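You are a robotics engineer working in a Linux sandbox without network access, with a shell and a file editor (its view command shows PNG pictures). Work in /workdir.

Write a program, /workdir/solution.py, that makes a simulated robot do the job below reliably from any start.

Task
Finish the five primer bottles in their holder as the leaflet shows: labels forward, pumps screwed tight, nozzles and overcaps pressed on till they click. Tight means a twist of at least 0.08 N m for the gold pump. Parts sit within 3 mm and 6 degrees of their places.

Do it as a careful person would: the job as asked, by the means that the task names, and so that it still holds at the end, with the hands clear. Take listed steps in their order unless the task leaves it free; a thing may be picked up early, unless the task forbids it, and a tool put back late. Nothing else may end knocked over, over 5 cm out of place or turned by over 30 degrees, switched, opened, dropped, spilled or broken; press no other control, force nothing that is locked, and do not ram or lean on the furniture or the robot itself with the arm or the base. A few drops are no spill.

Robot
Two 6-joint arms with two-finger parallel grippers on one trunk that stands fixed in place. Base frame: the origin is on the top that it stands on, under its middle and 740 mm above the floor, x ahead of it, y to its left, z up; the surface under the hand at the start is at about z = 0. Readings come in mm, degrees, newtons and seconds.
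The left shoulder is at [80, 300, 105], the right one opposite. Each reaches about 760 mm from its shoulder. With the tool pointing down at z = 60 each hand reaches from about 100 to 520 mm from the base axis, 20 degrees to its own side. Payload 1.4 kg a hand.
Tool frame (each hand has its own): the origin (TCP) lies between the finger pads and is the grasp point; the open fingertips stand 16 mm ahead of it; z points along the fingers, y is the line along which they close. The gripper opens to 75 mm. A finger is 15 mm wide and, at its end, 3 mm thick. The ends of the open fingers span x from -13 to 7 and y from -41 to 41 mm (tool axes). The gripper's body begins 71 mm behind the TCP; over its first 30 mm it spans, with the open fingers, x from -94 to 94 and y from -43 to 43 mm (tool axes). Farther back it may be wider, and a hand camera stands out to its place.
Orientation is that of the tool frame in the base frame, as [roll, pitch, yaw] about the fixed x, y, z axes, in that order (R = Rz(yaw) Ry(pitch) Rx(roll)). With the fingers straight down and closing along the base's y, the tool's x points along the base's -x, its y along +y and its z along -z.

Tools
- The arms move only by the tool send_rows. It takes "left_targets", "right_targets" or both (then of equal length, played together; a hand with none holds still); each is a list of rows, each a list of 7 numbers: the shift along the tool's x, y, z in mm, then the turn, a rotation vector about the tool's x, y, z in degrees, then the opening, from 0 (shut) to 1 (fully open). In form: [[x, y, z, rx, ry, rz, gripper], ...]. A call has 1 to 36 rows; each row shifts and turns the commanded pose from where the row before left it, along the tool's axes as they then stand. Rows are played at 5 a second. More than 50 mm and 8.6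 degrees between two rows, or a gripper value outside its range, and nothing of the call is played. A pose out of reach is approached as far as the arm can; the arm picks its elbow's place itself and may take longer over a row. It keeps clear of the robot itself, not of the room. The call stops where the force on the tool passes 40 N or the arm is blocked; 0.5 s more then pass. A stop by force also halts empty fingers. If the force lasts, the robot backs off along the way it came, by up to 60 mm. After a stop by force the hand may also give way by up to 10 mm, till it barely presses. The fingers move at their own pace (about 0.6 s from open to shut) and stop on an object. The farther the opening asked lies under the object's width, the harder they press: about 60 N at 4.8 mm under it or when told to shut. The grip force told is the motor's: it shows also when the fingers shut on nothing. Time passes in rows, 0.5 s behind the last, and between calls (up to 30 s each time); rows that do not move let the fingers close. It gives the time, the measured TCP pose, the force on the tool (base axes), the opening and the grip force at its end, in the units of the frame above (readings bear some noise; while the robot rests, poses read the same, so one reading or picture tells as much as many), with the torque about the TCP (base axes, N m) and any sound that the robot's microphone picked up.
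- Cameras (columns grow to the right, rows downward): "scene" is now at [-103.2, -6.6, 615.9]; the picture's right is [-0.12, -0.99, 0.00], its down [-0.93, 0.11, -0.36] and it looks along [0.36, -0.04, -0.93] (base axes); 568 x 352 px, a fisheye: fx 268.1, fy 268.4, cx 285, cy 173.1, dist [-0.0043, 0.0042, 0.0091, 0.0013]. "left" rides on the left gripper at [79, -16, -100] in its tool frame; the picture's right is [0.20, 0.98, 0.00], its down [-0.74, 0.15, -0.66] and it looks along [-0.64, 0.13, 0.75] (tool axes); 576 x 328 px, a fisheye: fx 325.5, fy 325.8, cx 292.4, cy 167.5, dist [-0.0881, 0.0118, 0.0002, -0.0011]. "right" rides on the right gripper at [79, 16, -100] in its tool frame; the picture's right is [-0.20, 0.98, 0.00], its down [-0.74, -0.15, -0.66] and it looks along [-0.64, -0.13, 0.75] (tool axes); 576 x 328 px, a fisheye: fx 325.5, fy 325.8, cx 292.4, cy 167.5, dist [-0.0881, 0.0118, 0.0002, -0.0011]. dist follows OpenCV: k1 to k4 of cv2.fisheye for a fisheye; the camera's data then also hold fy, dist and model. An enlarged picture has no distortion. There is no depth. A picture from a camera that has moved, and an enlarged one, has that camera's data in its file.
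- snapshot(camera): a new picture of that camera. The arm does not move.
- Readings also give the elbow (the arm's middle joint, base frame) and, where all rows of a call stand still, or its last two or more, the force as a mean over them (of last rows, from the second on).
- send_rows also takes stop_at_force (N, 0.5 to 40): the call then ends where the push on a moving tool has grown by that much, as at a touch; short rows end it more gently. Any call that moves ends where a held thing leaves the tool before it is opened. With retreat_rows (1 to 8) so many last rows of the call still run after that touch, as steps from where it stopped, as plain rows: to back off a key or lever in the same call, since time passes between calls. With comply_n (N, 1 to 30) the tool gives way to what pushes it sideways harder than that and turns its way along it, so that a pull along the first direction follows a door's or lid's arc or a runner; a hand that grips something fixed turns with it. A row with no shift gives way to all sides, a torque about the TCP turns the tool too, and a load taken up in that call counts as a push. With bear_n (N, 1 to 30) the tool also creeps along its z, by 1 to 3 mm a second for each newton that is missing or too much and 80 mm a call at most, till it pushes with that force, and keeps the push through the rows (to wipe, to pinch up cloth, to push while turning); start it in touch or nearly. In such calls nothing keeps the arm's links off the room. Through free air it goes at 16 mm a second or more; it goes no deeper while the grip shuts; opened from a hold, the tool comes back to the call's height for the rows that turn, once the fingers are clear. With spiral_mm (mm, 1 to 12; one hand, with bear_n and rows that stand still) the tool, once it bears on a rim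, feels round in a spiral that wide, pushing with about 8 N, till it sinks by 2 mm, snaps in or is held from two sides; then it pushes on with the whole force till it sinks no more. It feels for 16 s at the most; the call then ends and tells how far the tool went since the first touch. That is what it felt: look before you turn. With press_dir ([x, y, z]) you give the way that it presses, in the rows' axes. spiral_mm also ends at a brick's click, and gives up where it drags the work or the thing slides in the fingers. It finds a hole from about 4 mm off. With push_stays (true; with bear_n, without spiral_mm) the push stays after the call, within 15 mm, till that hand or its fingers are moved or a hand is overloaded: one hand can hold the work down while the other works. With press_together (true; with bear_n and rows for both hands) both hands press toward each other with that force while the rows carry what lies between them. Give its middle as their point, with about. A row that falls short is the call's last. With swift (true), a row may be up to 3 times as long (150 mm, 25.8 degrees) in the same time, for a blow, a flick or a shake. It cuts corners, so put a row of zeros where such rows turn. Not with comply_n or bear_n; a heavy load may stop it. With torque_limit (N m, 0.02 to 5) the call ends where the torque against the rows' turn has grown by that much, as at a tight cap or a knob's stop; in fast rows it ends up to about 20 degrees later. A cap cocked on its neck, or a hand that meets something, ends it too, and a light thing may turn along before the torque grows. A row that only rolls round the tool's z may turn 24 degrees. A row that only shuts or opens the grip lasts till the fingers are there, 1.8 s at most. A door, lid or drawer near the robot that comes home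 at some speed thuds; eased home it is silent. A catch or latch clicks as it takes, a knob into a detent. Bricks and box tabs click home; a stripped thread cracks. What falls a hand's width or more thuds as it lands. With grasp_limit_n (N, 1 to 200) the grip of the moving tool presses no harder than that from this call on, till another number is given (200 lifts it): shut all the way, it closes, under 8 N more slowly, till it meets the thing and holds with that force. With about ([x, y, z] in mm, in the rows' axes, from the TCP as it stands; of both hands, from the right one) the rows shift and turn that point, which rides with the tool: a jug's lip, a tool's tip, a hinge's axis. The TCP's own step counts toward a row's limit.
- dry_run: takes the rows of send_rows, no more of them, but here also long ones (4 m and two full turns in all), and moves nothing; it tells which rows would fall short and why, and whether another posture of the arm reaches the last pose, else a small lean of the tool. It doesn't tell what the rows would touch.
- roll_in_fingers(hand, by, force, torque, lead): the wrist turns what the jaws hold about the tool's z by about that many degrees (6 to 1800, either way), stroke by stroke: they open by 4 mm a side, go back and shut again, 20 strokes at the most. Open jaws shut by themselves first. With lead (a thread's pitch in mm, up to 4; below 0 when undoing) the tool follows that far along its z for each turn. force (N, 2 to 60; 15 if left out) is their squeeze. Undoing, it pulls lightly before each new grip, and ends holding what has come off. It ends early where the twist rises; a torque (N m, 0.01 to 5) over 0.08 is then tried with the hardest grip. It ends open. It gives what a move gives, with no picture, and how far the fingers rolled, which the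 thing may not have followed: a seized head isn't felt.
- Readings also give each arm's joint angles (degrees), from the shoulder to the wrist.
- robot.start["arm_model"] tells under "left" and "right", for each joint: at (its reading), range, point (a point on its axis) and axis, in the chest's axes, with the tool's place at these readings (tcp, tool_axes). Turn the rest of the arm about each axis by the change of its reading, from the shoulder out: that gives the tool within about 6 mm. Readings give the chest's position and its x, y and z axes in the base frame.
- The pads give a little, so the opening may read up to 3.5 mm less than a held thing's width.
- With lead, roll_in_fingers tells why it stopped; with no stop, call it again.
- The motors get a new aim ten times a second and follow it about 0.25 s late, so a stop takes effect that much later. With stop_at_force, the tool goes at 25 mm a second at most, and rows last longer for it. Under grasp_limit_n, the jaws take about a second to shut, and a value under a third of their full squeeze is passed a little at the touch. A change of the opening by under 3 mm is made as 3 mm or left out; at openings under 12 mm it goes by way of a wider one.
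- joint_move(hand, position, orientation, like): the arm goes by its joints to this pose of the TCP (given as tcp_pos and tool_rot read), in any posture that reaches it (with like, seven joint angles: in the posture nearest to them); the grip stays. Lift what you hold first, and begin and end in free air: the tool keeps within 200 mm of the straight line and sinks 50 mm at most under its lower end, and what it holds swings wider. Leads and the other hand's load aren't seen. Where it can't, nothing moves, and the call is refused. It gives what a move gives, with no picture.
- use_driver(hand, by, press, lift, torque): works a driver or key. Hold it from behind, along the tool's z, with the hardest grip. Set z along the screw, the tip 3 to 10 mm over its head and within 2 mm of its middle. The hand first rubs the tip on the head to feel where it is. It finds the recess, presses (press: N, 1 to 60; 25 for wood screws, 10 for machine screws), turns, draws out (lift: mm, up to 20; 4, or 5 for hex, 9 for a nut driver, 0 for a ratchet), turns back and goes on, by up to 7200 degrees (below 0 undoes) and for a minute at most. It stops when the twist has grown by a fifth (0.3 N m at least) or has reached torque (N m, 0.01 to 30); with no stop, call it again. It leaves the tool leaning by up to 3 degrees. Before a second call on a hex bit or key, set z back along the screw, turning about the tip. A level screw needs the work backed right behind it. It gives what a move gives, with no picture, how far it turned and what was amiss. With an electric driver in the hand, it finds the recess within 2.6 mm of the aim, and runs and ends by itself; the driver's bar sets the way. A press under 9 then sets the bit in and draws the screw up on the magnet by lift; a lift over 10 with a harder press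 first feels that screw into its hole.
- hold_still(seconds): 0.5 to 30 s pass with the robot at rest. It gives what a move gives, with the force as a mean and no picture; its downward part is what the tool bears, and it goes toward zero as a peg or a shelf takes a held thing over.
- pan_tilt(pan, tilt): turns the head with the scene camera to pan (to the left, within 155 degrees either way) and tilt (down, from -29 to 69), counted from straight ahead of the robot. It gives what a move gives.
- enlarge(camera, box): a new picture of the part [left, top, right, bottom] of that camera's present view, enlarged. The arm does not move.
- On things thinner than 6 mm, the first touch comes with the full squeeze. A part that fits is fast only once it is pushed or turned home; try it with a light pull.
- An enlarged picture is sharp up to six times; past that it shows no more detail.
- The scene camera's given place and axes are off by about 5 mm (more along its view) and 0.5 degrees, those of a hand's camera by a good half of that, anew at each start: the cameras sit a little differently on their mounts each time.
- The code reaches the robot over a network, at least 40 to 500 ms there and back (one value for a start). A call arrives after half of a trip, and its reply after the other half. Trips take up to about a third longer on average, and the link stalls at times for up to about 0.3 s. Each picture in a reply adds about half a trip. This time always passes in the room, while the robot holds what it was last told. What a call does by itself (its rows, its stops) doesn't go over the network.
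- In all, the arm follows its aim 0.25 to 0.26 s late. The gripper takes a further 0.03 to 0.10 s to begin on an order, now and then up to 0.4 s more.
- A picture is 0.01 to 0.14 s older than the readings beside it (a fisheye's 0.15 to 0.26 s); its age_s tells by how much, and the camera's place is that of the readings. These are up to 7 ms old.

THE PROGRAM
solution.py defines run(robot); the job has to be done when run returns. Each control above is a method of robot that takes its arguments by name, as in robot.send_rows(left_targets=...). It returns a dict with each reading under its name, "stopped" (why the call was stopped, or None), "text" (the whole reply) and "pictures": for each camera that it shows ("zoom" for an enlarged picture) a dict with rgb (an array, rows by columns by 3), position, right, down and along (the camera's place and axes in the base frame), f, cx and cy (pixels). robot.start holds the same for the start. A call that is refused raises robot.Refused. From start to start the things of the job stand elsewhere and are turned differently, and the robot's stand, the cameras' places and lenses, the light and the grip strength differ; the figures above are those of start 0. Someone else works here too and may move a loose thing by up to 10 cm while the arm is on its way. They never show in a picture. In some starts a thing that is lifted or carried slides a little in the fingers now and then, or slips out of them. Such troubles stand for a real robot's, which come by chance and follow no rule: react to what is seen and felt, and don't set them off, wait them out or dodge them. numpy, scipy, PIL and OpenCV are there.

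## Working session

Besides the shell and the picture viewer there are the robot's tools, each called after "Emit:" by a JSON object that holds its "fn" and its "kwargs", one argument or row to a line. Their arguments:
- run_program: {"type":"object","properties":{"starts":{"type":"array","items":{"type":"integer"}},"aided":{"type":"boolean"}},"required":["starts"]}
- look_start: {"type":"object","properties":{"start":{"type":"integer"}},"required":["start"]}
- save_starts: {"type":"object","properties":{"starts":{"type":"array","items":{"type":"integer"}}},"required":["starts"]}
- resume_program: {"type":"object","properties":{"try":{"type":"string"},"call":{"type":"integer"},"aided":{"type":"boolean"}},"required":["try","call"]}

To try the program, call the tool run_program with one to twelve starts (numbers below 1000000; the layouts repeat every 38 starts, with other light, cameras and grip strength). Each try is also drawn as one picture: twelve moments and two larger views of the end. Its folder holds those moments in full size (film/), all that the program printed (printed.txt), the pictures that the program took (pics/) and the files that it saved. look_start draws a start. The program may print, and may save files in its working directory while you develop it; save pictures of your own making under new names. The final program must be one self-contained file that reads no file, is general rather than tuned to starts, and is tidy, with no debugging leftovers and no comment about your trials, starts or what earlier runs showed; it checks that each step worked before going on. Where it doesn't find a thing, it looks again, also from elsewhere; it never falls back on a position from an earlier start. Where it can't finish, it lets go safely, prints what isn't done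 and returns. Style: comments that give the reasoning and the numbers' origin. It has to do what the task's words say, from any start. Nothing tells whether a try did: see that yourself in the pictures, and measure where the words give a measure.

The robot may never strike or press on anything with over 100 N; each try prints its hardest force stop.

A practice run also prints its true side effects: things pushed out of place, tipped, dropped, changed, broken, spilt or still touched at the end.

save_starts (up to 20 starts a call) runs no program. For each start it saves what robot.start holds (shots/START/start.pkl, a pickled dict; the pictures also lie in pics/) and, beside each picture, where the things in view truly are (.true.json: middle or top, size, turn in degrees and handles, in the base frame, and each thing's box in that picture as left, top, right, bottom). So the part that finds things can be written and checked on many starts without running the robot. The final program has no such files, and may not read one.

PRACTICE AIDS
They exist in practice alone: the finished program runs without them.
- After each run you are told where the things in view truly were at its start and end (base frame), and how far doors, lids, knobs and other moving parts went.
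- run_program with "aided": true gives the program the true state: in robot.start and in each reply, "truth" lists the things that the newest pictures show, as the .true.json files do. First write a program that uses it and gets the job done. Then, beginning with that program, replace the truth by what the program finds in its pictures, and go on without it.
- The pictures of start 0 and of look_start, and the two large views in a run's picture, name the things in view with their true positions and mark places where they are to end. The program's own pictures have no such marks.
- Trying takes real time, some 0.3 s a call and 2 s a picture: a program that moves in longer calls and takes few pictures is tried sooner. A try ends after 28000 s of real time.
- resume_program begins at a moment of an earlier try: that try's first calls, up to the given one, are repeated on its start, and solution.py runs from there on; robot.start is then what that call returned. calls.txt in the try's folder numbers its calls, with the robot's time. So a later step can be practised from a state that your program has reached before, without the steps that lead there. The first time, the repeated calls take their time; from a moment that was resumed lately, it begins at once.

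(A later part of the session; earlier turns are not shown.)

```bash
cd /workdir/dev; cat src/p2_vision.py src/p6_calibration.py
```

```text
# ======================================================================================
# Vision: colours, and fitting a thing's outline to the edges in a picture
# ======================================================================================

# Colours are judged against the bench's wood, which cancels each camera's cast and gain.
# Each is a stretch in the plane (ln red/green, ln blue/green), counted from neutral grey,
# with its width and its range of ln(green / wood's green).
GREY_IN_WOOD = (-0.19, 0.30)
PALETTE = {
    "wood": ((0.15, -0.24), (0.26, -0.40), 0.035, (-0.75, 0.40)),
    "green": ((-0.25, -0.22), (-0.80, -0.45), 0.10, (-1.2, 0.8)),
    "yellow": ((0.09, -0.62), (0.19, -1.60), 0.045, (-0.9, 0.9)),
    "orange": ((0.42, -0.50), (0.85, -1.20), 0.06, (-1.4, 0.5)),
    "pink": ((0.30, 0.05), (0.80, 0.35), 0.08, (-1.4, 0.6)),
    "purple": ((0.18, 0.35), (0.45, 0.95), 0.08, (-1.6, 0.4)),
    "gold": ((0.19, -0.58), (0.52, -1.25), 0.05, (-1.3, 0.9)),
    "white": ((0.00, 0.02), (0.06, -0.11), 0.04, (-0.30, 1.0)),
    "slate": ((-0.07, 0.12), (0.02, -0.04), 0.04, (-1.25, -0.20)),
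    "black": ((-0.06, 0.12), (0.28, -0.42), 0.08, (-2.6, -1.00)),
}
GRID_LOW, GRID_STEP, GRID_SIZE = np.array([-1.0, -1.8, -2.4]), np.array([0.02, 0.03, 0.08]), (100, 100, 44)


def colour_tables():
    """For each colour, the chance that a pixel of given chroma and brightness has it."""
    a, b, v = (low + gap * np.arange(n) for low, gap, n in zip(GRID_LOW, GRID_STEP, GRID_SIZE))
    chroma = np.stack(np.meshgrid(a, b, indexing="ij"), -1)
    fit = {}
    for name, (start, end, width, (dimmest, brightest)) in PALETTE.items():
        along = np.subtract(end, start)
        share = np.clip((chroma - start) @ along / (along @ along), 0, 1)
        off = norm(chroma - start - share[..., None] * along, axis=-1) / width
        out = np.maximum(0, np.maximum(dimmest - v, v - brightest)) / 0.1
        fit[name] = (1 + (off[..., None] ** 2 + out ** 2) / 6) ** -4  # a bell with long tails
    total = sum(fit.values()) + 0.004
    return {name: (value / total).astype(np.float32).ravel() for name, value in fit.items()}


COLOUR_TABLES = colour_tables()


def sample(image, points):
    """Bilinear samples of an image at an array of (column, row) points."""
    flat = points.reshape(-1, points.shape[-2], 2).astype(np.float32)
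    values = cv2.remap(image, flat[..., 0], flat[..., 1], cv2.INTER_LINEAR, borderMode=cv2.BORDER_REPLICATE)
    return values.reshape(points.shape[:-1] + image.shape[2:])


def camera_pose(picture):
    T = shift(*picture["position"])
    axes = np.array([picture["right"], picture["down"], picture["along"]]).T
    T[:3, :3] = Rotation.from_matrix(axes).as_matrix()
    return T


def fisheye_pixels(lens, points):
    """Where points, given in the camera's axes, lie in its whole picture."""
    off = np.hypot(points[..., :1], points[..., 1:2]) + 1e-9
    angle = np.minimum(np.arctan2(off, points[..., 2:]), 1.5)
    bent = angle * (1 + sum(k * angle ** (2 * n + 2) for n, k in enumerate(lens["dist"])))
    return points[..., :2] / off * bent * (lens["f"], lens["fy"]) + (lens["cx"], lens["cy"])


def wood_colour(picture):
    """The bench's colour in a whole picture: the commonest hue among the brownish pixels."""
    rgb = cv2.blur(picture["rgb"].astype(np.float32), (5, 5)).reshape(-1, 3) + 4
    chroma = np.log(rgb[:, ::2] / rgb[:, 1:2])
    brown = (chroma[:, 0] > 0.08) & (chroma[:, 1] < -0.15) & (rgb[:, 1] > 40)
    typical = brown & (norm(chroma - np.median(chroma[brown], 0), axis=1) < 0.08)
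    return np.median(rgb[typical], 0) - 4


class View:
    """An enlarged picture (these have no distortion) and its camera's pose."""

    def __init__(self, picture, pose, wood, robot_parts=()):
        self.rgb = cv2.GaussianBlur(picture["rgb"].astype(np.float32), (0, 0), 0.6)
        self.size = np.array(self.rgb.shape[1::-1])
        self.f, self.centre = picture["f"], np.array([picture["cx"], picture["cy"]])
        self.pose, self.wood, self.robot_parts = pose, wood, list(robot_parts)
        self.maps = {}
        # The exposure changes from picture to picture, so take the wood's brightness from this one.
        log = np.log((self.rgb[::6, ::6].reshape(-1, 3) + 4) / (wood + 4))
        wooden = (norm(log[:, ::2] - log[:, 1:2], axis=1) < 0.09) & (log[:, 1] > -0.7)
        if wooden.mean() > 0.08:
            self.wood = (wood + 4) * np.exp(np.median(log[wooden, 1])) - 4

    @property
    def eye(self):
        return self.pose[:3, 3]

    def depth(self, points):
        return (points - self.eye) @ self.pose[:3, 2]

    def in_front(self, corners):
        """The corners of what is left of a convex piece once the part beside and behind the camera is cut off."""
        depths = self.depth(corners) - 40
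        ahead = depths > 0
        near, far = corners[~ahead][:, None], corners[ahead]
        share = depths[~ahead][:, None] / (depths[~ahead][:, None] - depths[ahead])
        return np.vstack([far, (near + share[..., None] * (far - near)).reshape(-1, 3)])

    def project(self, points):
        local = (points - self.eye) @ self.pose[:3, :3]
        return self.f * local[..., :2] / np.maximum(local[..., 2:], 1.0) + self.centre

    def rays(self, pixels):
        flat = (np.asarray(pixels, float) - self.centre) / self.f
        return unit(np.concatenate([flat, np.ones_like(flat[..., :1])], -1) @ self.pose[:3, :3].T)

    def on_level(self, pixels, z):
        rays = self.rays(pixels)
        return self.eye + rays * (z - self.eye[2]) / np.minimum(rays[..., 2:], -1e-3)

    def scale(self, point):
        """Pixels per mm at that point."""
        return self.f / max(self.depth(point), 1.0)

    def shows(self, pixels, border=4):
        return ((pixels > border) & (pixels < self.size - 1 - border)).all(-1)

    def likeness(self, colour):
        """A map that rises by about 1 from outside to inside a piece of that colour."""
        if "index" not in self.maps:
            log = np.log((self.rgb + 4) / (self.wood + 4).astype(np.float32))
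            coords = (log[..., 0] - log[..., 1] - GREY_IN_WOOD[0],
                      log[..., 2] - log[..., 1] - GREY_IN_WOOD[1], log[..., 1])
            cells = [np.clip((c - low) / gap + 0.5, 0, n - 1).astype(np.int32)
                     for c, low, gap, n in zip(coords, GRID_LOW, GRID_STEP, GRID_SIZE)]
            self.maps["index"] = np.ravel_multi_index(cells, GRID_SIZE)
            self.maps["dark"] = -3.5 * log.mean(2)  # merely darker than what lies round it
            self.maps["light"] = -self.maps["dark"]
        if colour not in self.maps:
            self.maps[colour] = COLOUR_TABLES[colour][self.maps["index"]]
        return self.maps[colour]


def first_hits(eye, rays, things):
    """For each piece of things that some ray meets: the piece and the rays' distances to it."""
    for thing in things:
        to_middle = thing.middle - eye
        if ((rays @ to_middle) ** 2 > to_middle @ to_middle - thing.radius ** 2).any():
            local_eye, local_rays = apply(inv(thing.pose), eye), rays @ thing.pose[:3, :3]
            for piece in thing.pieces:
                if piece.solid:
                    yield thing, piece, piece.entry(local_eye, local_rays)


class Outline:
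    """Points along the visible edges of a thing's pieces, with outward normals in the picture."""

    def __init__(self, view, thing, others, count=160, free=False):
        hulls = []
        for piece in thing.pieces:
            corners = view.in_front(apply(thing.pose, piece.corners))
            if piece.traced and len(corners) > 2:
                pixels = view.project(corners)
                order = cv2.convexHull(pixels.astype(np.float32), returnPoints=False)[:, 0]
                order = np.r_[order, order[0]]
                hulls.append((piece, corners[order], pixels[order]))
        length = sum(norm(np.diff(pixels, axis=0), axis=1).sum() for _, _, pixels in hulls)
        spacing = np.clip(length / count, 2.0, 12.0)
        points, normals, owners = [np.zeros((0, 3))], [np.zeros((0, 2))], []
        for piece, corners, pixels in hulls:
            sides = np.diff(pixels, axis=0) + 1e-9
            run = np.r_[0, np.cumsum(norm(sides, axis=1))]
            at = np.arange(min(spacing, run[-1]) / 2, run[-1], spacing)
            side = np.searchsorted(run, at) - 1
            share = ((at - run[side]) / (run[side + 1] - run[side]))[:, None]
            nearness = 1 / view.depth(corners)[:, None]  # so that the points are evenly spread in the picture
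            first, second = nearness[side] * (1 - share), nearness[side + 1] * share
            points.append((corners[side] * first + corners[side + 1] * second) / (first + second))
            normals.append(unit(sides[side])[:, ::-1] * (1, -1))
            owners += [piece] * len(at)
        points, normals, owners = np.vstack(points), np.vstack(normals), np.array(owners)
        keep = view.shows(view.project(points)) | free
        self.total = len(points)
        points, normals, owners = points[keep], normals[keep], owners[keep]

        # An edge is of no use where something stands before it, or has its colour behind it.
        colours = np.array([piece.colour for piece in owners], dtype="U8")
        slack = np.array([0.8 if piece.solid else 3.0 for piece in owners])
        nearest, alike = np.full(len(points), np.inf), np.zeros(len(points), bool)
        around = [thing] + [other for other in others if other is not thing] + view.robot_parts * (not free)
        for other, piece, reach in first_hits(view.eye, unit(points - view.eye), around):
            if other is thing:
                reach[owners == piece] = np.inf
            closer = reach < nearest
            nearest[closer] = reach[closer]
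            alike[closer] = colours[closer] == piece.colour
        visible = nearest > norm(points - view.eye, axis=1) - slack
        keep = visible & ~alike
        self.points, self.normals, self.colours = points[keep], normals[keep], colours[keep]
        self.owners, self.pixels = owners[keep], view.project(points[keep])
        self.view = view
        self.scale = view.scale(self.points.mean(0) if keep.any() else thing.middle)
        self.gap = max(2.0, 0.9 * self.scale)  # glossy rims mirror the bench; judge past them

    def likeness(self, pixels):
        """Each point's own colour map, read at pixels (one row of them for each point)."""
        values = np.zeros(pixels.shape[:-1], np.float32)
        for colour in set(self.colours):
            mine = self.colours == colour
            values[mine] = sample(self.view.likeness(colour), pixels[mine])
        return values

    def contrast(self, offsets, gap):
        """How much more the inside than the outside has the right colour, offsets away."""
        at = self.pixels[:, None] + offsets
        across = gap * self.normals[:, None]
        return np.clip(self.likeness(at - across) - self.likeness(at + across), -0.3, 1.0)

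    def edges(self, reach):
        """The likeliest edge along each normal: its offset in pixels and its worth from 0 to 1."""
        offsets = np.arange(-reach - 1.5, reach + 1.6, 0.5)
        line = offsets[None, :, None] * self.normals[:, None]
        tangents = (self.normals[:, ::-1] * (1, -1))[:, None]
        profile = sum(sample(self.view.rgb, self.pixels[:, None] + line + k * tangents) for k in (-1.2, 0, 1.2))
        slope = norm(profile[:, 4:] - profile[:, :-4], axis=2)
        relative = slope / (profile[:, 2:-2].mean(2) + 60)
        offsets = offsets[2:-2]
        contrast = np.maximum(self.contrast(line[:, 2:-2], self.gap), 0)
        peak = np.zeros(slope.shape, bool)
        peak[:, 1:-1] = (slope[:, 1:-1] >= slope[:, :-2]) & (slope[:, 1:-1] > slope[:, 2:])
        worth = peak * np.minimum(relative / 0.12, 1) * (0.12 + 0.88 * contrast)
        best = np.clip((worth * np.sqrt(relative) * np.exp(-(offsets / reach) ** 2)).argmax(1), 1, len(offsets) - 2)
        rows = np.arange(len(best))
        before, top, after = (slope[rows, best + k] for k in (-1, 0, 1))
        between = np.clip(0.5 * (before - after) / np.minimum(before - 2 * top + after, -1e-9), -0.5, 0.5)
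        return offsets[best] + 0.5 * between, worth[rows, best]


def best_shift(view, thing, others, reach):
    """Slide the outline over the picture by up to reach pixels; gives (score, shift in pixels)."""
    outline = Outline(view, thing, others, count=90)
    if len(outline.pixels) < 12:
        return 0.0, np.zeros(2)
    best = np.zeros(2)
    while True:
        gap = max(reach / 7, 1.0)
        ticks = np.arange(-reach, reach + 0.01, gap)
        offsets = best + np.stack(np.meshgrid(ticks, ticks), -1).reshape(-1, 2)
        scores = outline.contrast(offsets[None], max(gap * 0.8, outline.gap * 0.8)).sum(0)
        best = offsets[scores.argmax()]
        if gap <= 1.5:
            # A half hidden thing has to match better than a free one to score as much.
            return scores.max() / (0.7 * len(outline.pixels) + 0.3 * outline.total), best
        reach = gap * 1.5


class Fit:
    """A thing's pose as fitted to views, starting from a pose that is known to within spread.

    spread holds six standard deviations: shifts along and turns about axes (a 3 x 3 matrix
    of columns), through the point pivot. Afterwards score is the share of the visible
    outline that lies on edges, count the number of its points, and seen their share of all.
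    """

    def __init__(self, views, thing, others, spread, reach=6.0, axes=np.eye(3), pivot=None, start=None):
        pivot = thing.middle if pivot is None else pivot
        frame = np.kron(np.eye(2), axes)
        prior = frame @ np.diag(1 / np.square(spread)) @ frame.T
        self.pose, self.pivot = thing.pose if start is None else start, pivot
        self.score = self.seen = self.count = 0
        self.information = np.zeros((6, 6))
        for pixels in np.r_[np.geomspace(max(reach, 2.0), 2.0, 4), 2.0]:
            current = thing.at(self.pose)
            found = [self._measure(view, current, [o for o in others if o is not thing], pixels) for view in views]
            found = [each for each in found if each]
            if not found:
                self.score = self.seen = self.count = 0
                return
            slopes, offsets, worth, noise, seen = (np.concatenate(column) for column in zip(*found))
            so_far, change = motion_between(thing.pose, self.pose, pivot), np.zeros(6)
            for width in (pixels, pixels / 2, pixels / 3):
                miss = offsets - slopes @ change
                weight = worth / noise ** 2 / (1 + (miss / width) ** 2) ** 2
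                self.information = slopes.T @ (slopes * weight[:, None])
                change = np.linalg.solve(self.information + prior, slopes.T @ (weight * offsets) - prior @ so_far)
            self.pose = moved(self.pose, change, pivot)
            tolerance = 1.0 + noise.min() / 3
            self.score = np.mean(np.minimum(worth / 0.5, 1) * (abs(offsets - slopes @ change) < tolerance))
            self.seen, self.count = seen.max(), len(offsets)
        self.covariance = inv(self.information + prior)

    def _measure(self, view, thing, others, reach):
        outline = Outline(view, thing, others, count=220)
        count = len(outline.pixels)
        if count < 10:
            return None
        offsets, worth = outline.edges(reach)
        flat = (outline.pixels - view.centre) / view.f
        in_camera = np.c_[outline.normals, -(outline.normals * flat).sum(1)]
        along = in_camera @ view.pose[:3, :3].T * (view.f / view.depth(outline.points))[:, None]
        slopes = np.c_[along, np.radians(np.cross(outline.points - self.pivot, along))]
        # Neighbouring edge points err alike, so together they count as about 25 independent
        # ones, each good to 0.4 px or to the 0.1 mm that the shapes are known to.
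        noise = np.hypot(0.4, 0.1 * outline.scale) * np.sqrt(max(count / 25, 1))
        return slopes, offsets, worth, np.full(count, noise), [count / outline.total]



# ======================================================================================
# Calibration: where the links and cameras truly are, from views of the bolted holder and rack
# ======================================================================================

def flat_pose(x, y, yaw):
    return shift(x, y) @ turn("z", yaw)


def locate(view, thing, others, reach, twists=(0.0,)):
    """Slide a thing, at its height, by up to reach mm to where it matches the view best."""
    best_score, best_pose = -1.0, thing.pose
    for twist in twists:
        turned = thing.at(moved(thing.pose, (0, 0, 0, 0, 0, twist), thing.middle))
        score, pixels = best_shift(view, turned, others, reach * view.scale(thing.middle))
        if score > best_score:
            middle = view.on_level(view.project(thing.middle) + pixels, thing.middle[2])
            best_score, best_pose = score, shift(*middle - thing.middle) @ turned.pose
    return best_pose


class Sighting:
    """One view of a mark; it tells how the mark would seem to lie there if given values were true."""

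    def __init__(self, rig, arm, view, columns):
        self.arm, self.columns, self.believed = arm, columns, view.pose
        if arm is None:
            self.given = view.pose @ inv(rig.head_error)
        else:
            self.read_q, self.play = arm.read_q, arm.play
            self.torques = gravity_torques(arm.side, self.read_q)
        self.pose = self.pivot = self.whiten = None

    def seeming_pose(self, values):
        if self.arm is None:
            camera = self.given @ step(values[:6])
        else:
            q = self.read_q + values[OFFSET] + values[FLEX] * self.torques - values[PLAY] * self.play
            tool = moved(forward(self.arm.side, q), values[FOOT], arm_base(self.arm.side))
            camera = tool @ self.arm.given_mount @ step(values[MOUNT])
        return self.believed @ inv(camera) @ flat_pose(*values[-3:])

    def miss(self, values):
        """The twist from the measured to the seeming pose, and its slopes by the values."""
        values = values[self.columns]
        twists = np.array([motion_between(self.pose, self.seeming_pose(values + nudge), self.pivot)
                           for nudge in 0.01 * np.eye(len(values) + 1, len(values), -1)])
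        return twists[0], (twists[1:] - twists[0]).T / 0.01


class FingerSighting(Sighting):
    """A view of the hand's own open fingers, which tells how its camera sits."""

    def __init__(self, arm, view, columns):
        self.arm, self.columns, self.believed = arm, columns[MOUNT], view.pose

    def seeming_pose(self, values):
        return self.believed @ inv(self.arm.given_mount @ step(values))


class Calibration:
    """One least-squares fit of both arms' errors, the head camera's mount and the marks' places."""

    def __init__(self, rig, marks):
        self.rig, self.marks, self.sightings = rig, marks, []
        groups = [(arm, ERROR_MEAN, ERROR_SPREAD) for arm in rig.arms] + [(None, np.zeros(6), (3, 3, 5, 0.35, 0.35, 0.35))]
        groups += [(mark, twist_of(mark.pose)[[0, 1, 5]], (12, 12, 2)) for mark in marks]
        owners, means, spreads = zip(*groups)
        ends = np.cumsum([len(mean) for mean in means])
        self.columns = {owner: np.arange(end - len(mean), end) for owner, mean, end in zip(owners, means, ends)}
        self.mean, self.spread = np.concatenate(means), np.concatenate(spreads)
        self.values, self.covariance = self.mean.copy(), np.diag(self.spread ** 2)

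    def sight(self, arm, view):
        """Measure each mark that the view shows, and refit. Tells whether any was found."""
        found = False
        for mark in self.marks:
            if view.shows(view.project(apply(mark.pose, mark.pieces[0].corners))).sum() < 3:
                continue
            seen = Sighting(self.rig, arm, view, np.r_[self.columns[arm], self.columns[mark]])
            expected = mark.at(seen.seeming_pose(self.values[seen.columns]))
            seen.pose, seen.pivot = expected.pose, expected.middle
            slopes = seen.miss(self.values)[1]
            doubt = np.sqrt(np.diag(slopes @ self.covariance[np.ix_(seen.columns, seen.columns)] @ slopes.T))
            twists = np.arange(-int(doubt[5]), int(doubt[5]) + 1) * 2.2
            others = [thing for thing in self.rig.things if thing is not mark]
            start = locate(view, expected, others, 3 + 3 * doubt[:3].max(), twists)
            fit = Fit([view], expected, others, 3 * doubt + (3, 3, 3, 1, 1, 1), reach=5 + doubt.max(), start=start)
            if fit.score > 0.6 and fit.seen > 0.35:
                # Besides the fit's own doubt, a camera is about 0.25 mm and 0.06 degrees off the model.
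                lever = np.eye(6)
                lever[:3, 3:] = np.radians(np.cross(np.eye(3), fit.pivot - view.eye)).T
                noise = fit.covariance + lever @ np.diag([0.25 ** 2] * 3 + [0.06 ** 2] * 3) @ lever.T
                seen.pose, seen.whiten = fit.pose, inv(np.linalg.cholesky(noise))
                self.sightings.append(seen)
                self.solve()
                found = True
        return found

    def sight_fingers(self, arm):
        fingers = Thing("fingers", arm.pose, finger_pieces(arm.width))
        tips = apply(arm.pose, (0, 0, 8))
        view = self.rig.look(arm, around(tips, 62))
        view.robot_parts = []
        pixels = best_shift(view, fingers, [], 7 * view.scale(tips))[1]
        start = shift(*view.pose[:3, :2] @ pixels / view.scale(tips)) @ fingers.pose
        fit = Fit([view], fingers, [], (4, 4, 4, 1, 1, 1), reach=8, pivot=tips, start=start)
        if fit.score > 0.75:
            seen = FingerSighting(arm, view, self.columns[arm])
            noise = fit.covariance + np.diag([0.15 ** 2] * 3 + [0.3 ** 2] * 3)
            seen.pose, seen.pivot, seen.whiten = fit.pose, tips, inv(np.linalg.cholesky(noise))
            self.sightings.append(seen)
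            self.solve()
        return fit.score > 0.75

    def solve(self):
        for careful in (False, True):
            normal = np.diag(self.spread ** -2.0)
            pull = normal @ (self.mean - self.values)
            for seen in self.sightings:
                miss, slopes = (seen.whiten @ each for each in seen.miss(self.values))
                weight = 1 / (1 + miss @ miss / 60) if careful else 1.0  # a false match must not count
                normal[np.ix_(seen.columns, seen.columns)] += weight * slopes.T @ slopes
                pull[seen.columns] -= weight * slopes.T @ miss
            self.covariance = inv(normal)
            self.values = self.values + self.covariance @ pull
        for arm in self.rig.arms:
            arm.set_errors(self.values[self.columns[arm]])
        self.rig.head_error = step(self.values[self.columns[None]])
        for mark in self.marks:
            mark.pose = flat_pose(*self.values[self.columns[mark]])

    def postures(self, arm):
        """Many postures, well above everything, in which the arm's camera faces one of the marks."""
        dice, count = np.random.default_rng(1), 3000
        targets = np.array([mark.middle for mark in self.marks])[dice.integers(len(self.marks), size=count)]
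        q = dice.uniform((-60, -30, 50, 10, 50, -100), (110, 60, 140, 82, 130, 100), (count * 20, 6))
        cameras = arm.forward(q) @ arm.mount
        to_target = np.repeat(targets, 20, axis=0) - cameras[:, :3, 3]
        local = np.einsum("nij,ni->nj", cameras[:, :3, :3], unit(to_target))
        # The fingers fill the lower part of the picture, so the mark belongs above its middle.
        good = (abs(local[:, 0]) < 0.25) & (abs(local[:, 1] + 0.13) < 0.13) & (local[:, 2] > 0)
        good &= (norm(to_target, axis=1) < 460) & (unit(to_target)[:, 2] < -0.55)
        q, distances = q[good], norm(to_target[good], axis=1)
        clear = (clearance(arm, q, FULL_OPENING) > 40) & (lowest(arm, q) > OVER_PARTS + 20)
        return q[clear], distances[clear]

    def run(self, arm, views=9):
        """Look at the marks from postures as unlike as can be; at first from afar, as errors are large."""
        q, distances = self.postures(arm)
        unlikeness, used, finger_views = distances - 2 * abs(q[:, 4:] - (90, 0)).sum(1), [], 0
        for _ in range(views + 5):
            if len(used) == views:
                return
            best = unlikeness.argmax()
            unlikeness[norm(q - q[best], axis=1) < 20] = -np.inf
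            try:
                travel(arm, q[best], margin=35.0)
            except Trouble:
                continue
            if self.sight(arm, self.rig.look(arm, np.vstack([mark.corners() for mark in self.marks]))):
                used.append(q[best])
                if len(used) > 2 and finger_views < 3:
                    finger_views += self.sight_fingers(arm)
                apart = norm((q[:, None] - used) * (1, 1.3, 1.3, 1, 1.2, 0.5), axis=2).min(1) - 0.12 * distances
                unlikeness = np.where(np.isinf(unlikeness), unlikeness, apart)
        if len(used) < 5:
            raise Trouble(f"the {arm.name} camera did not find the holder")
```

Emit:
{"fn": "run_program", "kwargs": {
  "starts": [0,1,3,7]
}}

```text
start 0: the program ran to its end; ended at 1959 s after 1114 calls; force stops 0; side effects: none; picture: runs/028_start0/film.png
truly, at the start (base frame, mm): green primer bottle middle [292.0, 362.0, 38.0], turned 12.0 degrees; yellow primer bottle middle [423.0, 209.0, 38.0], turned 169.0 degrees; orange primer bottle middle [285.0, 285.0, 38.0], turned 2.0 degrees; pink primer bottle middle [209.0, 177.0, 38.0], turned -145.0 degrees; purple primer bottle middle [417.0, -66.0, 38.0], turned 22.0 degrees; gold pump middle [429.0, -19.0, 13.0], turned 13.0 degrees; white nozzle middle [213.0, 310.0, 7.0], turned -11.0 degrees; round overcap middle [145.0, -9.0, 15.0], turned -153.0 degrees; gold pump middle [483.0, -159.0, 12.0], turned 132.0 degrees; round overcap middle [172.0, -327.0, 15.0], turned -60.0 degrees; gold pump middle [150.0, -191.0, 12.0], turned 175.0 degrees; round overcap middle [317.0, -298.0, 15.0], turned -124.0 degrees; gold pump middle [529.0, -294.0, 12.0], turned -41.0 degrees; round overcap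 middle [238.0, -41.0, 15.0], turned -56.0 degrees; gold pump middle [240.0, -294.0, 12.0], turned -46.0 degrees; white nozzle middle [359.0, 227.0, 7.0], turned -113.0 degrees
truly, at the end (base frame, mm): green primer bottle middle [302.0, 120.0, 44.0], turned -90.0 degrees; yellow primer bottle middle [301.0, 60.0, 44.0], turned 90.0 degrees; orange primer bottle middle [300.0, 0.0, 44.0], turned -90.0 degrees; pink primer bottle middle [302.0, -60.0, 44.0], turned 90.0 degrees; purple primer bottle middle [301.0, -120.0, 44.0], turned 90.0 degrees; gold pump middle [302.0, 120.0, 60.0], turned 70.0 degrees; white nozzle middle [302.0, 121.0, 103.0], turned 0.0 degrees; round overcap middle [302.0, 120.0, 101.0], turned 116.0 degrees; gold pump middle [301.0, 60.0, 60.0], turned -175.0 degrees; round overcap middle [301.0, -120.0, 101.0], turned -65.0 degrees; round overcap middle [302.0, -60.0, 101.0], turned 4.0 degrees; gold pump middle [301.0, -120.0, 60.0], turned 158.0 degrees; round overcap middle [301.0, 60.0, 101.0], turned -57.0 degrees; gold pump middle [302.0, -60.0, 60.0], turned -173.0 degrees; white nozzle middle [301.0, 60.0, 103.0], turned -159.0 degrees; round overcap middle [300.0, 0.0, 101.0], turned -87.0 degrees
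Trying again: the nozzle is not in the fingers as it should be.
Trying again: the overcap did not snap on.
[4, 4, 4, 4, 4]

start 1: the program ran to its end; ended at 1637 s after 1108 calls; force stops 0; side effects: none; picture: runs/028_start1/film.png
truly, at the start (base frame, mm): green primer bottle middle [385.0, 267.0, 38.0], turned 159.0 degrees; yellow primer bottle middle [457.0, 328.0, 38.0], turned -82.0 degrees; orange primer bottle middle [425.0, 185.0, 38.0], turned -35.0 degrees; pink primer bottle middle [93.0, 152.0, 38.0], turned 128.0 degrees; purple primer bottle middle [476.0, 42.0, 38.0], turned 66.0 degrees; gold pump middle [454.0, -131.0, 12.0], turned 80.0 degrees; round overcap middle [308.0, -248.0, 15.0], turned 113.0 degrees; gold pump middle [260.0, -140.0, 13.0], turned -40.0 degrees; round overcap middle [250.0, -298.0, 15.0], turned 162.0 degrees; gold pump middle [530.0, -260.0, 12.0], turned 83.0 degrees; white nozzle middle [280.0, 313.0, 7.0], turned -40.0 degrees; round overcap middle [426.0, -77.0, 15.0], turned 116.0 degrees; gold pump middle [386.0, 83.0, 12.0], turned -161.0 degrees; round overcap middle [421.0, -6.0, 15.0], turned -169.0 degrees; gold pump middle [168.0, -94.0, 12.0], turned -75.0 degrees; white nozzle middle [370.0, 173.0, 7.0], turned 48.0 degrees
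truly, at the end (base frame, mm): green primer bottle middle [302.0, 169.0, 44.0], turned 90.0 degrees; yellow primer bottle middle [301.0, 110.0, 44.0], turned -90.0 degrees; orange primer bottle middle [302.0, 50.0, 44.0], turned -90.0 degrees; pink primer bottle middle [301.0, -11.0, 44.0], turned 90.0 degrees; purple primer bottle middle [301.0, -70.0, 44.0], turned 90.0 degrees; round overcap middle [301.0, -11.0, 101.0], turned 0.0 degrees; gold pump middle [301.0, -11.0, 60.0], turned 149.0 degrees; white nozzle middle [301.0, -70.0, 103.0], turned -146.0 degrees; round overcap middle [301.0, -70.0, 101.0], turned 107.0 degrees; gold pump middle [301.0, -70.0, 60.0], turned -180.0 degrees; white nozzle middle [301.0, 169.0, 103.0], turned -100.0 degrees; round overcap middle [301.0, 110.0, 101.0], turned 120.0 degrees; gold pump middle [302.0, 169.0, 60.0], turned 96.0 degrees; round overcap middle [302.0, 169.0, 101.0], turned -169.0 degrees; white nozzle middle [301.0, 110.0, 103.0], turned 35.0 degrees; round overcap middle [302.0, 50.0, 101.0], turned 75.0 degrees
Trying again: the pump is not in the fingers as it should be.
Trying again: the nozzle did not snap on.
Trying again: the nozzle is not in the fingers as it should be.
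[4, 4, 4, 4, 4]

start 3: the program ran to its end; ended at 475 s after 324 calls; force stops 0; side effects: none; picture: runs/028_start3/film.png
truly, at the start (base frame, mm): green primer bottle middle [353.0, 171.0, 38.0], turned -96.0 degrees; yellow primer bottle middle [298.0, 418.0, 38.0], turned 23.0 degrees; orange primer bottle middle [253.0, 286.0, 38.0], turned 59.0 degrees; pink primer bottle middle [385.0, 474.0, 38.0], turned 74.0 degrees; purple primer bottle middle [287.0, 349.0, 38.0], turned 24.0 degrees; gold pump middle [111.0, -159.0, 12.0], turned -149.0 degrees; white nozzle middle [442.0, 332.0, 7.0], turned -26.0 degrees; round overcap middle [136.0, -220.0, 15.0], turned 128.0 degrees; gold pump middle [411.0, 98.0, 12.0], turned -89.0 degrees; round overcap middle [533.0, -178.0, 15.0], turned 44.0 degrees; gold pump middle [169.0, -47.0, 12.0], turned 115.0 degrees; round overcap middle [361.0, -350.0, 15.0], turned -160.0 degrees; gold pump middle [506.0, -72.0, 13.0], turned 82.0 degrees; round overcap middle [447.0, -26.0, 15.0], turned -116.0 degrees; gold pump middle [434.0, -267.0, 13.0], turned 48.0 degrees; white nozzle middle [404.0, 146.0, 7.0], turned -177.0 degrees
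truly, at the end (base frame, mm): green primer bottle middle [301.0, 220.0, 44.0], turned -91.0 degrees; yellow primer bottle middle [301.0, 160.0, 44.0], turned -90.0 degrees; orange primer bottle middle [302.0, 100.0, 44.0], turned -90.0 degrees; pink primer bottle middle [301.0, 40.0, 44.0], turned -90.0 degrees; purple primer bottle middle [301.0, -20.0, 44.0], turned -90.0 degrees; gold pump middle [111.0, -159.0, 12.0], turned -149.0 degrees; white nozzle middle [442.0, 332.0, 7.0], turned -26.0 degrees; round overcap middle [136.0, -220.0, 15.0], turned 128.0 degrees; gold pump middle [411.0, 98.0, 12.0], turned -89.0 degrees; white nozzle middle [239.0, 117.0, 7.0], turned 127.0 degrees; round overcap middle [533.0, -178.0, 15.0], turned 44.0 degrees; gold pump middle [169.0, -47.0, 12.0], turned 115.0 degrees; round overcap middle [361.0, -350.0, 15.0], turned -160.0 degrees; gold pump middle [506.0, -72.0, 13.0], turned 82.0 degrees; white nozzle middle [185.0, 234.0, 7.0], turned -95.0 degrees; round overcap middle [447.0, -26.0, 15.0], turned -116.0 degrees
Trying again: the pump is not where it should be.
Trying again: the pump is not where it should be.
Trying again: the pump is not where it should be.
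Trying again: the pump is not where it should be.
Trying again: the pump is not where it should be.
[1, 1, 1, 1, 1]

start 7: the program ran to its end; ended at 1939 s after 1190 calls; force stops 0; side effects: none; picture: runs/028_start7/film.png
truly, at the start (base frame, mm): green primer bottle middle [347.0, 123.0, 38.0], turned -89.0 degrees; yellow primer bottle middle [432.0, -91.0, 38.0], turned -117.0 degrees; orange primer bottle middle [144.0, 83.0, 38.0], turned -33.0 degrees; pink primer bottle middle [273.0, 233.0, 38.0], turned -41.0 degrees; purple primer bottle middle [429.0, 61.0, 38.0], turned -149.0 degrees; gold pump middle [398.0, -410.0, 12.0], turned 17.0 degrees; round overcap middle [218.0, -170.0, 15.0], turned 94.0 degrees; gold pump middle [191.0, -394.0, 12.0], turned -26.0 degrees; round overcap middle [283.0, -372.0, 15.0], turned -150.0 degrees; gold pump middle [498.0, -406.0, 12.0], turned 7.0 degrees; white nozzle middle [380.0, 73.0, 7.0], turned -94.0 degrees; round overcap middle [375.0, -86.0, 15.0], turned -97.0 degrees; gold pump middle [130.0, -136.0, 12.0], turned 104.0 degrees; white nozzle middle [313.0, -163.0, 7.0], turned 106.0 degrees; round overcap middle [512.0, -234.0, 15.0], turned 106.0 degrees; gold pump middle [303.0, -115.0, 12.0], turned -179.0 degrees
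truly, at the end (base frame, mm): green primer bottle middle [252.0, 120.0, 44.0], turned -90.0 degrees; yellow primer bottle middle [252.0, 61.0, 44.0], turned -90.0 degrees; orange primer bottle middle [251.0, 0.0, 44.0], turned -90.0 degrees; pink primer bottle middle [251.0, -60.0, 44.0], turned -90.0 degrees; purple primer bottle middle [251.0, -120.0, 44.0], turned -90.0 degrees; round overcap middle [251.0, 0.0, 101.0], turned -127.0 degrees; gold pump middle [251.0, 0.0, 60.0], turned 161.0 degrees; white nozzle middle [251.0, 1.0, 103.0], turned -171.0 degrees; round overcap middle [251.0, -120.0, 101.0], turned -83.0 degrees; gold pump middle [251.0, -60.0, 60.0], turned -179.0 degrees; white nozzle middle [252.0, 120.0, 103.0], turned -89.0 degrees; round overcap middle [252.0, 120.0, 101.0], turned -89.0 degrees; gold pump middle [252.0, 61.0, 60.0], turned -165.0 degrees; round overcap middle [251.0, -60.0, 101.0], turned 161.0 degrees; gold pump middle [252.0, 120.0, 60.0], turned 71.0 degrees; round overcap middle [252.0, 61.0, 101.0], turned 70.0 degrees
Trying again: the left arm was stopped on its way.
Trying again: the pump is not in the fingers as it should be.
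Trying again: the pump is not in the fingers as it should be.
[4, 4, 4, 4, 4]
```

View /workdir/runs/028_start0/film.png

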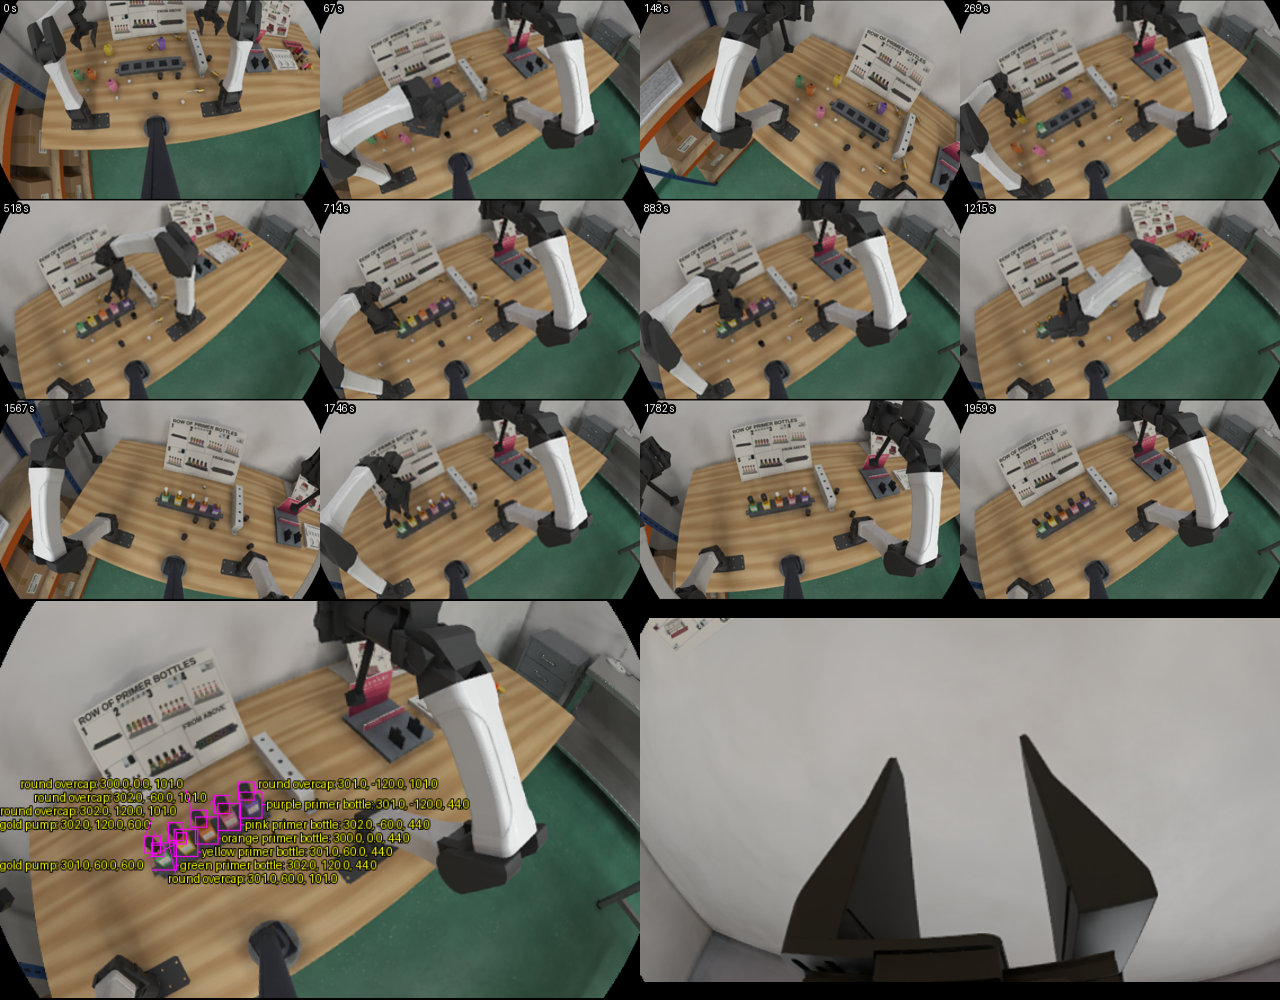

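```bash
cd /workdir/dev; cat lg.py; python lg.py 028_start0 028_start3
```

```text
import sys,re
# short view of a run's log: moves, troubles with the lines before them, odd measurements
for d in sys.argv[1:]:
    L=open(f'/workdir/runs/{d}/log.txt').read().split('\n'); print('#####',d); keep=set()
    for i,l in enumerate(L):
        if l.startswith('!!'): keep|=set(range(i-3,i+1))
        if l.startswith('==') or '~~' in l: keep.add(i)
    for i in sorted(keep):
        if not L[i].startswith('checkpoint'): print(L[i][:210])
##### 028_start0
== [116 207s 199r] green(294,360,38|0) l slant0 bank0 w34 s11.7 -> 0 [0, 0, 0, 0, 0]
== [145 254s 242r] yellow(425,206,38|0) l slant8 bank0 w34 s11.7 -> 1 [1, 0, 0, 0, 0]
== [177 302s 282r] orange(287,283,38|0) l slant8 bank0 w34 s11.7 -> 2 [1, 1, 0, 0, 0]
== [206 348s 323r] pink(211,175,38|0) l slant15 bank0 w34 s11.4 -> 3 [1, 1, 1, 0, 0]
== [231 387s 354r] purple(418,-69,38|0) l slant30 bank0 w34 s11.2 -> 4 [1, 1, 1, 1, 0]
== [260 433s 396r] pump(527,-297,12|90) r slant30 bank0 w25 s11.2 -> 4 [1, 1, 1, 1, 1]
== [330 576s 517r] pump(430,-22,13|90) r slant0 bank0 w25 s8.5 -> pump(165,-90,12|90) [1, 1, 1, 1, 2]
== [359 624s 552r] pump(166,-89,12|90) l slant30 bank0 w25 s11.4 -> 0 [1, 1, 1, 1, 2]
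== [432 776s 665r] pump(483,-162,12|90) r slant7 bank0 w25 s8.5 -> pump(150,75,12|90) [2, 1, 1, 1, 2]
== [457 814s 693r] pump(150,74,12|90) r slant30 bank0 w25 s11.4 -> 1 [2, 1, 1, 1, 2]
== [525 964s 859r] pump(150,-194,13|90) l slant45 bank0 w25 s8.2 -> pump(450,0,12|90) [2, 2, 1, 1, 2]
== [550 1007s 912r] pump(452,-1,12|90) r slant30 bank0 w25 s11.4 -> 2 [2, 2, 1, 1, 2]
== [618 1151s 1041r] pump(240,-296,12|90) r slant50 bank36 w4 s6.0 -> pump(150,75,12|90) [2, 2, 2, 1, 2]
== [642 1190s 1073r] pump(150,76,12|90) r slant30 bank0 w25 s11.4 -> 3 [2, 2, 2, 1, 2]
== [711 1335s 1161r] nozzle(214,307,7|0) l slant0 bank0 w16 s11.3 -> 0 [2, 2, 2, 2, 2]
== [735 1371s 1182r] nozzle(360,225,7|0) l slant15 bank0 w16 s11.3 -> 1 [3, 2, 2, 2, 2]
== [763 1413s 1208r] nozzle(160,163,7|0) l slant15 bank0 w16 s11.3 -> 2 [3, 3, 2, 2, 2]
== [794 1460s 1241r] nozzle(232,101,7|0) l slant15 bank0 w16 s11.3 -> 3 [3, 3, 3, 2, 2]
== [826 1512s 1285r] nozzle(105,-125,7|0) l slant23 bank0 w16 s11.3 -> 4 [3, 3, 3, 3, 2]
  [838] hold nozzle score 0.90 seen 0.52 moved [-0.6  0.2 -0.3  0.   0.4 -0.2]
  lags 7 7
  [843] hold nozzle score 0.00 seen 0.00 moved [ 0. -0. -0. -0.  0. -0.]
!! [843 1538s 1307r] the nozzle is not in the fingers as it should be | stopped=None 2.06 times; it has an f, cx and cy of its own
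  File "core.py", line 2272, in step press_on(move.arm, base, seat) ~~~~~~~~^^^^^^^^^^^^^^^^^^^^^^
  File "core.py", line 1950, in press_on if press(arm, line_up(arm, base, seat)):               ~~~~~~~^^^^^^^^^^^^^^^^^
  File "core.py", line 1889, in line_up measure_hold(arm, view) ~~~~~~~~~~~~^^^^^^^^^^^
== [883 1602s 1361r] nozzle(449,-57,7|0) r slant8 bank0 w16 s11.1 -> 4 [3, 3, 3, 3, 2]
== [913 1646s 1407r] overcap(146,-11,15|0) r slant23 bank0 w25 s11.5 -> 0 [3, 3, 3, 3, 3]
== [943 1694s 1458r] overcap(239,-43,15|0) r slant30 bank0 w25 s11.4 -> 1 [4, 3, 3, 3, 3]
  [962] push aim 13 left 17.6 force 0.6 
  [963] push aim 3 left 12.2 force 3.9 
  [964] push aim -8 left 12.9 force 5.3 
!! [967 1728s 1497r] the overcap did not snap on | stopped=None 
  File "core.py", line 2272, in step press_on(move.arm, base, seat) ~~~~~~~~^^^^^^^^^^^^^^^^^^^^^^
== [1020 1809s 1580r] overcap(231,-124,15|0) r slant22 bank0 w25 s11.5 -> 2 [4, 4, 3, 3, 3]
== [1052 1861s 1640r] overcap(316,-301,15|0) r slant15 bank0 w25 s11.6 -> 3 [4, 4, 4, 3, 3]
== [1082 1911s 1704r] overcap(172,-331,15|0) r slant23 bank0 w25 s4.1 -> 4 [4, 4, 4, 4, 3]
##### 028_start3
== [97 152s 155r] green(350,172,38|0) l slant8 bank0 w34 s11.3 -> 0 [0, 0, 0, 0, 0]
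== [120 186s 191r] yellow(295,418,38|0) l slant8 bank0 w34 s11.7 -> 1 [1, 0, 0, 0, 0]
== [144 228s 231r] orange(250,287,38|0) l slant8 bank0 w34 s11.5 -> 2 [1, 1, 0, 0, 0]
== [168 268s 268r] pink(382,474,38|0) l slant15 bank0 w34 s11.6 -> 3 [1, 1, 1, 0, 0]
== [193 308s 307r] purple(285,351,38|0) l slant15 bank0 w34 s11.6 -> 4 [1, 1, 1, 1, 0]
== [222 353s 341r] pump(503,-71,12|90) r slant32 bank12 w25 s8.9 -> 2 [1, 1, 1, 1, 1]
  [223] measure pump score 0.00 seen 0.00 moved [-2.1 -3.5  0.  -0.   0.  -0.2]
!! [223 353s 342r] the pump is not where it should be | stopped=None 2.40 times; it has an f, cx and cy of its own
  File "core.py", line 2265, in step pick(move) ~~~~^^^^^^
  File "core.py", line 1815, in pick inspect(arm, part) ~~~~~~~^^^^^^^^^^^
  File "core.py", line 1746, in inspect remeasure(view, part, arm.rig.besides(part), 12.0) ~~~~~~~~~^^^^^^^^^^^^^^^^^^^^^^^^^^^^^^^^^^^^^^^^^
  File "core.py", line 1740, in remeasure part.pose = measure(view, part, others, reach, (reach, reach, *rest, 8), twists)             ~~~~~~~^^^^^^^^^^^^^^^^^^^^^^^^^^^^^^^^^^^^^^^^^^^^^^^^^^^^^^^^^^^^^
stock [244 374s 365r] ['nozzle(438,333,7|0)0.98', 'nozzle(181,235,7|0)1.00', 'nozzle(401,148,7|0)1.00', 'nozzle(236,118,7|0)1.00', 'pump(407,99,12|90)0.95', 'nozzle(192,49,7|0)1.00', 'overcap(399,28,15|0)0.85',
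== [246 381s 369r] pump(503,-71,12|90) r slant32 bank12 w25 s8.9 -> 2 [1, 1, 1, 1, 1]
  [247] measure pump score 0.56 seen 0.05 moved [-1.9 -3.4 -0.  -0.   0.  -0.3]
!! [247 381s 370r] the pump is not where it should be | stopped=None 2.43 times; it has an f, cx and cy of its own
  File "core.py", line 2265, in step pick(move) ~~~~^^^^^^
  File "core.py", line 1815, in pick inspect(arm, part) ~~~~~~~^^^^^^^^^^^
  File "core.py", line 1746, in inspect remeasure(view, part, arm.rig.besides(part), 12.0) ~~~~~~~~~^^^^^^^^^^^^^^^^^^^^^^^^^^^^^^^^^^^^^^^^^
  File "core.py", line 1740, in remeasure part.pose = measure(view, part, others, reach, (reach, reach, *rest, 8), twists)             ~~~~~~~^^^^^^^^^^^^^^^^^^^^^^^^^^^^^^^^^^^^^^^^^^^^^^^^^^^^^^^^^^^^^
stock [268 402s 392r] ['nozzle(439,333,7|0)0.99', 'nozzle(181,234,7|0)1.00', 'nozzle(400,147,7|0)1.00', 'nozzle(236,118,7|0)1.00', 'pump(407,99,12|90)0.94', 'nozzle(191,49,7|0)1.00', 'overcap(399,28,15|0)0.85',
== [270 410s 396r] pump(503,-71,12|90) r slant32 bank12 w25 s8.9 -> 2 [1, 1, 1, 1, 1]
  [271] measure pump score 0.00 seen 0.00 moved [-2.2 -3.8 -0.  -0.   0.   0.5]
!! [271 410s 397r] the pump is not where it should be | stopped=None 2.44 times; it has an f, cx and cy of its own
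  File "core.py", line 2265, in step pick(move) ~~~~^^^^^^
  File "core.py", line 1815, in pick inspect(arm, part) ~~~~~~~^^^^^^^^^^^
  File "core.py", line 1746, in inspect remeasure(view, part, arm.rig.besides(part), 12.0) ~~~~~~~~~^^^^^^^^^^^^^^^^^^^^^^^^^^^^^^^^^^^^^^^^^
  File "core.py", line 1740, in remeasure part.pose = measure(view, part, others, reach, (reach, reach, *rest, 8), twists)             ~~~~~~~^^^^^^^^^^^^^^^^^^^^^^^^^^^^^^^^^^^^^^^^^^^^^^^^^^^^^^^^^^^^^
stock [292 430s 421r] ['nozzle(438,333,7|0)0.98', 'nozzle(181,234,7|0)1.00', 'nozzle(401,147,7|0)1.00', 'nozzle(235,118,7|0)1.00', 'pump(407,99,12|90)0.97', 'nozzle(191,49,7|0)1.00', 'overcap(399,28,15|0)0.85',
== [294 438s 425r] pump(503,-71,12|90) r slant32 bank12 w25 s8.8 -> 2 [1, 1, 1, 1, 1]
  [295] measure pump score 0.61 seen 0.05 moved [-1.6 -4.  -0.  -0.   0.  -0. ]
!! [295 438s 426r] the pump is not where it should be | stopped=None 2.42 times; it has an f, cx and cy of its own
  File "core.py", line 2265, in step pick(move) ~~~~^^^^^^
  File "core.py", line 1815, in pick inspect(arm, part) ~~~~~~~^^^^^^^^^^^
  File "core.py", line 1746, in inspect remeasure(view, part, arm.rig.besides(part), 12.0) ~~~~~~~~~^^^^^^^^^^^^^^^^^^^^^^^^^^^^^^^^^^^^^^^^^
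  File "core.py", line 1740, in remeasure part.pose = measure(view, part, others, reach, (reach, reach, *rest, 8), twists)             ~~~~~~~^^^^^^^^^^^^^^^^^^^^^^^^^^^^^^^^^^^^^^^^^^^^^^^^^^^^^^^^^^^^^
stock [316 458s 448r] ['nozzle(438,333,7|0)0.99', 'nozzle(181,235,7|0)1.00', 'nozzle(400,147,7|0)1.00', 'nozzle(236,118,7|0)1.00', 'pump(407,99,12|90)0.97', 'nozzle(191,49,7|0)1.00', 'overcap(399,28,15|0)0.83',
== [318 466s 451r] pump(503,-71,12|90) r slant30 bank0 w25 s8.0 -> 2 [1, 1, 1, 1, 1]
  [319] measure pump score 0.56 seen 0.06 moved [-2.3 -2.3 -0.  -0.   0.  -0.2]
!! [319 466s 452r] the pump is not where it should be | stopped=None 2.28 times; it has an f, cx and cy of its own
  File "core.py", line 2265, in step pick(move) ~~~~^^^^^^
  File "core.py", line 1815, in pick inspect(arm, part) ~~~~~~~^^^^^^^^^^^
  File "core.py", line 1746, in inspect remeasure(view, part, arm.rig.besides(part), 12.0) ~~~~~~~~~^^^^^^^^^^^^^^^^^^^^^^^^^^^^^^^^^^^^^^^^^
  File "core.py", line 1740, in remeasure part.pose = measure(view, part, others, reach, (reach, reach, *rest, 8), twists)             ~~~~~~~^^^^^^^^^^^^^^^^^^^^^^^^^^^^^^^^^^^^^^^^^^^^^^^^^^^^^^^^^^^^^
```

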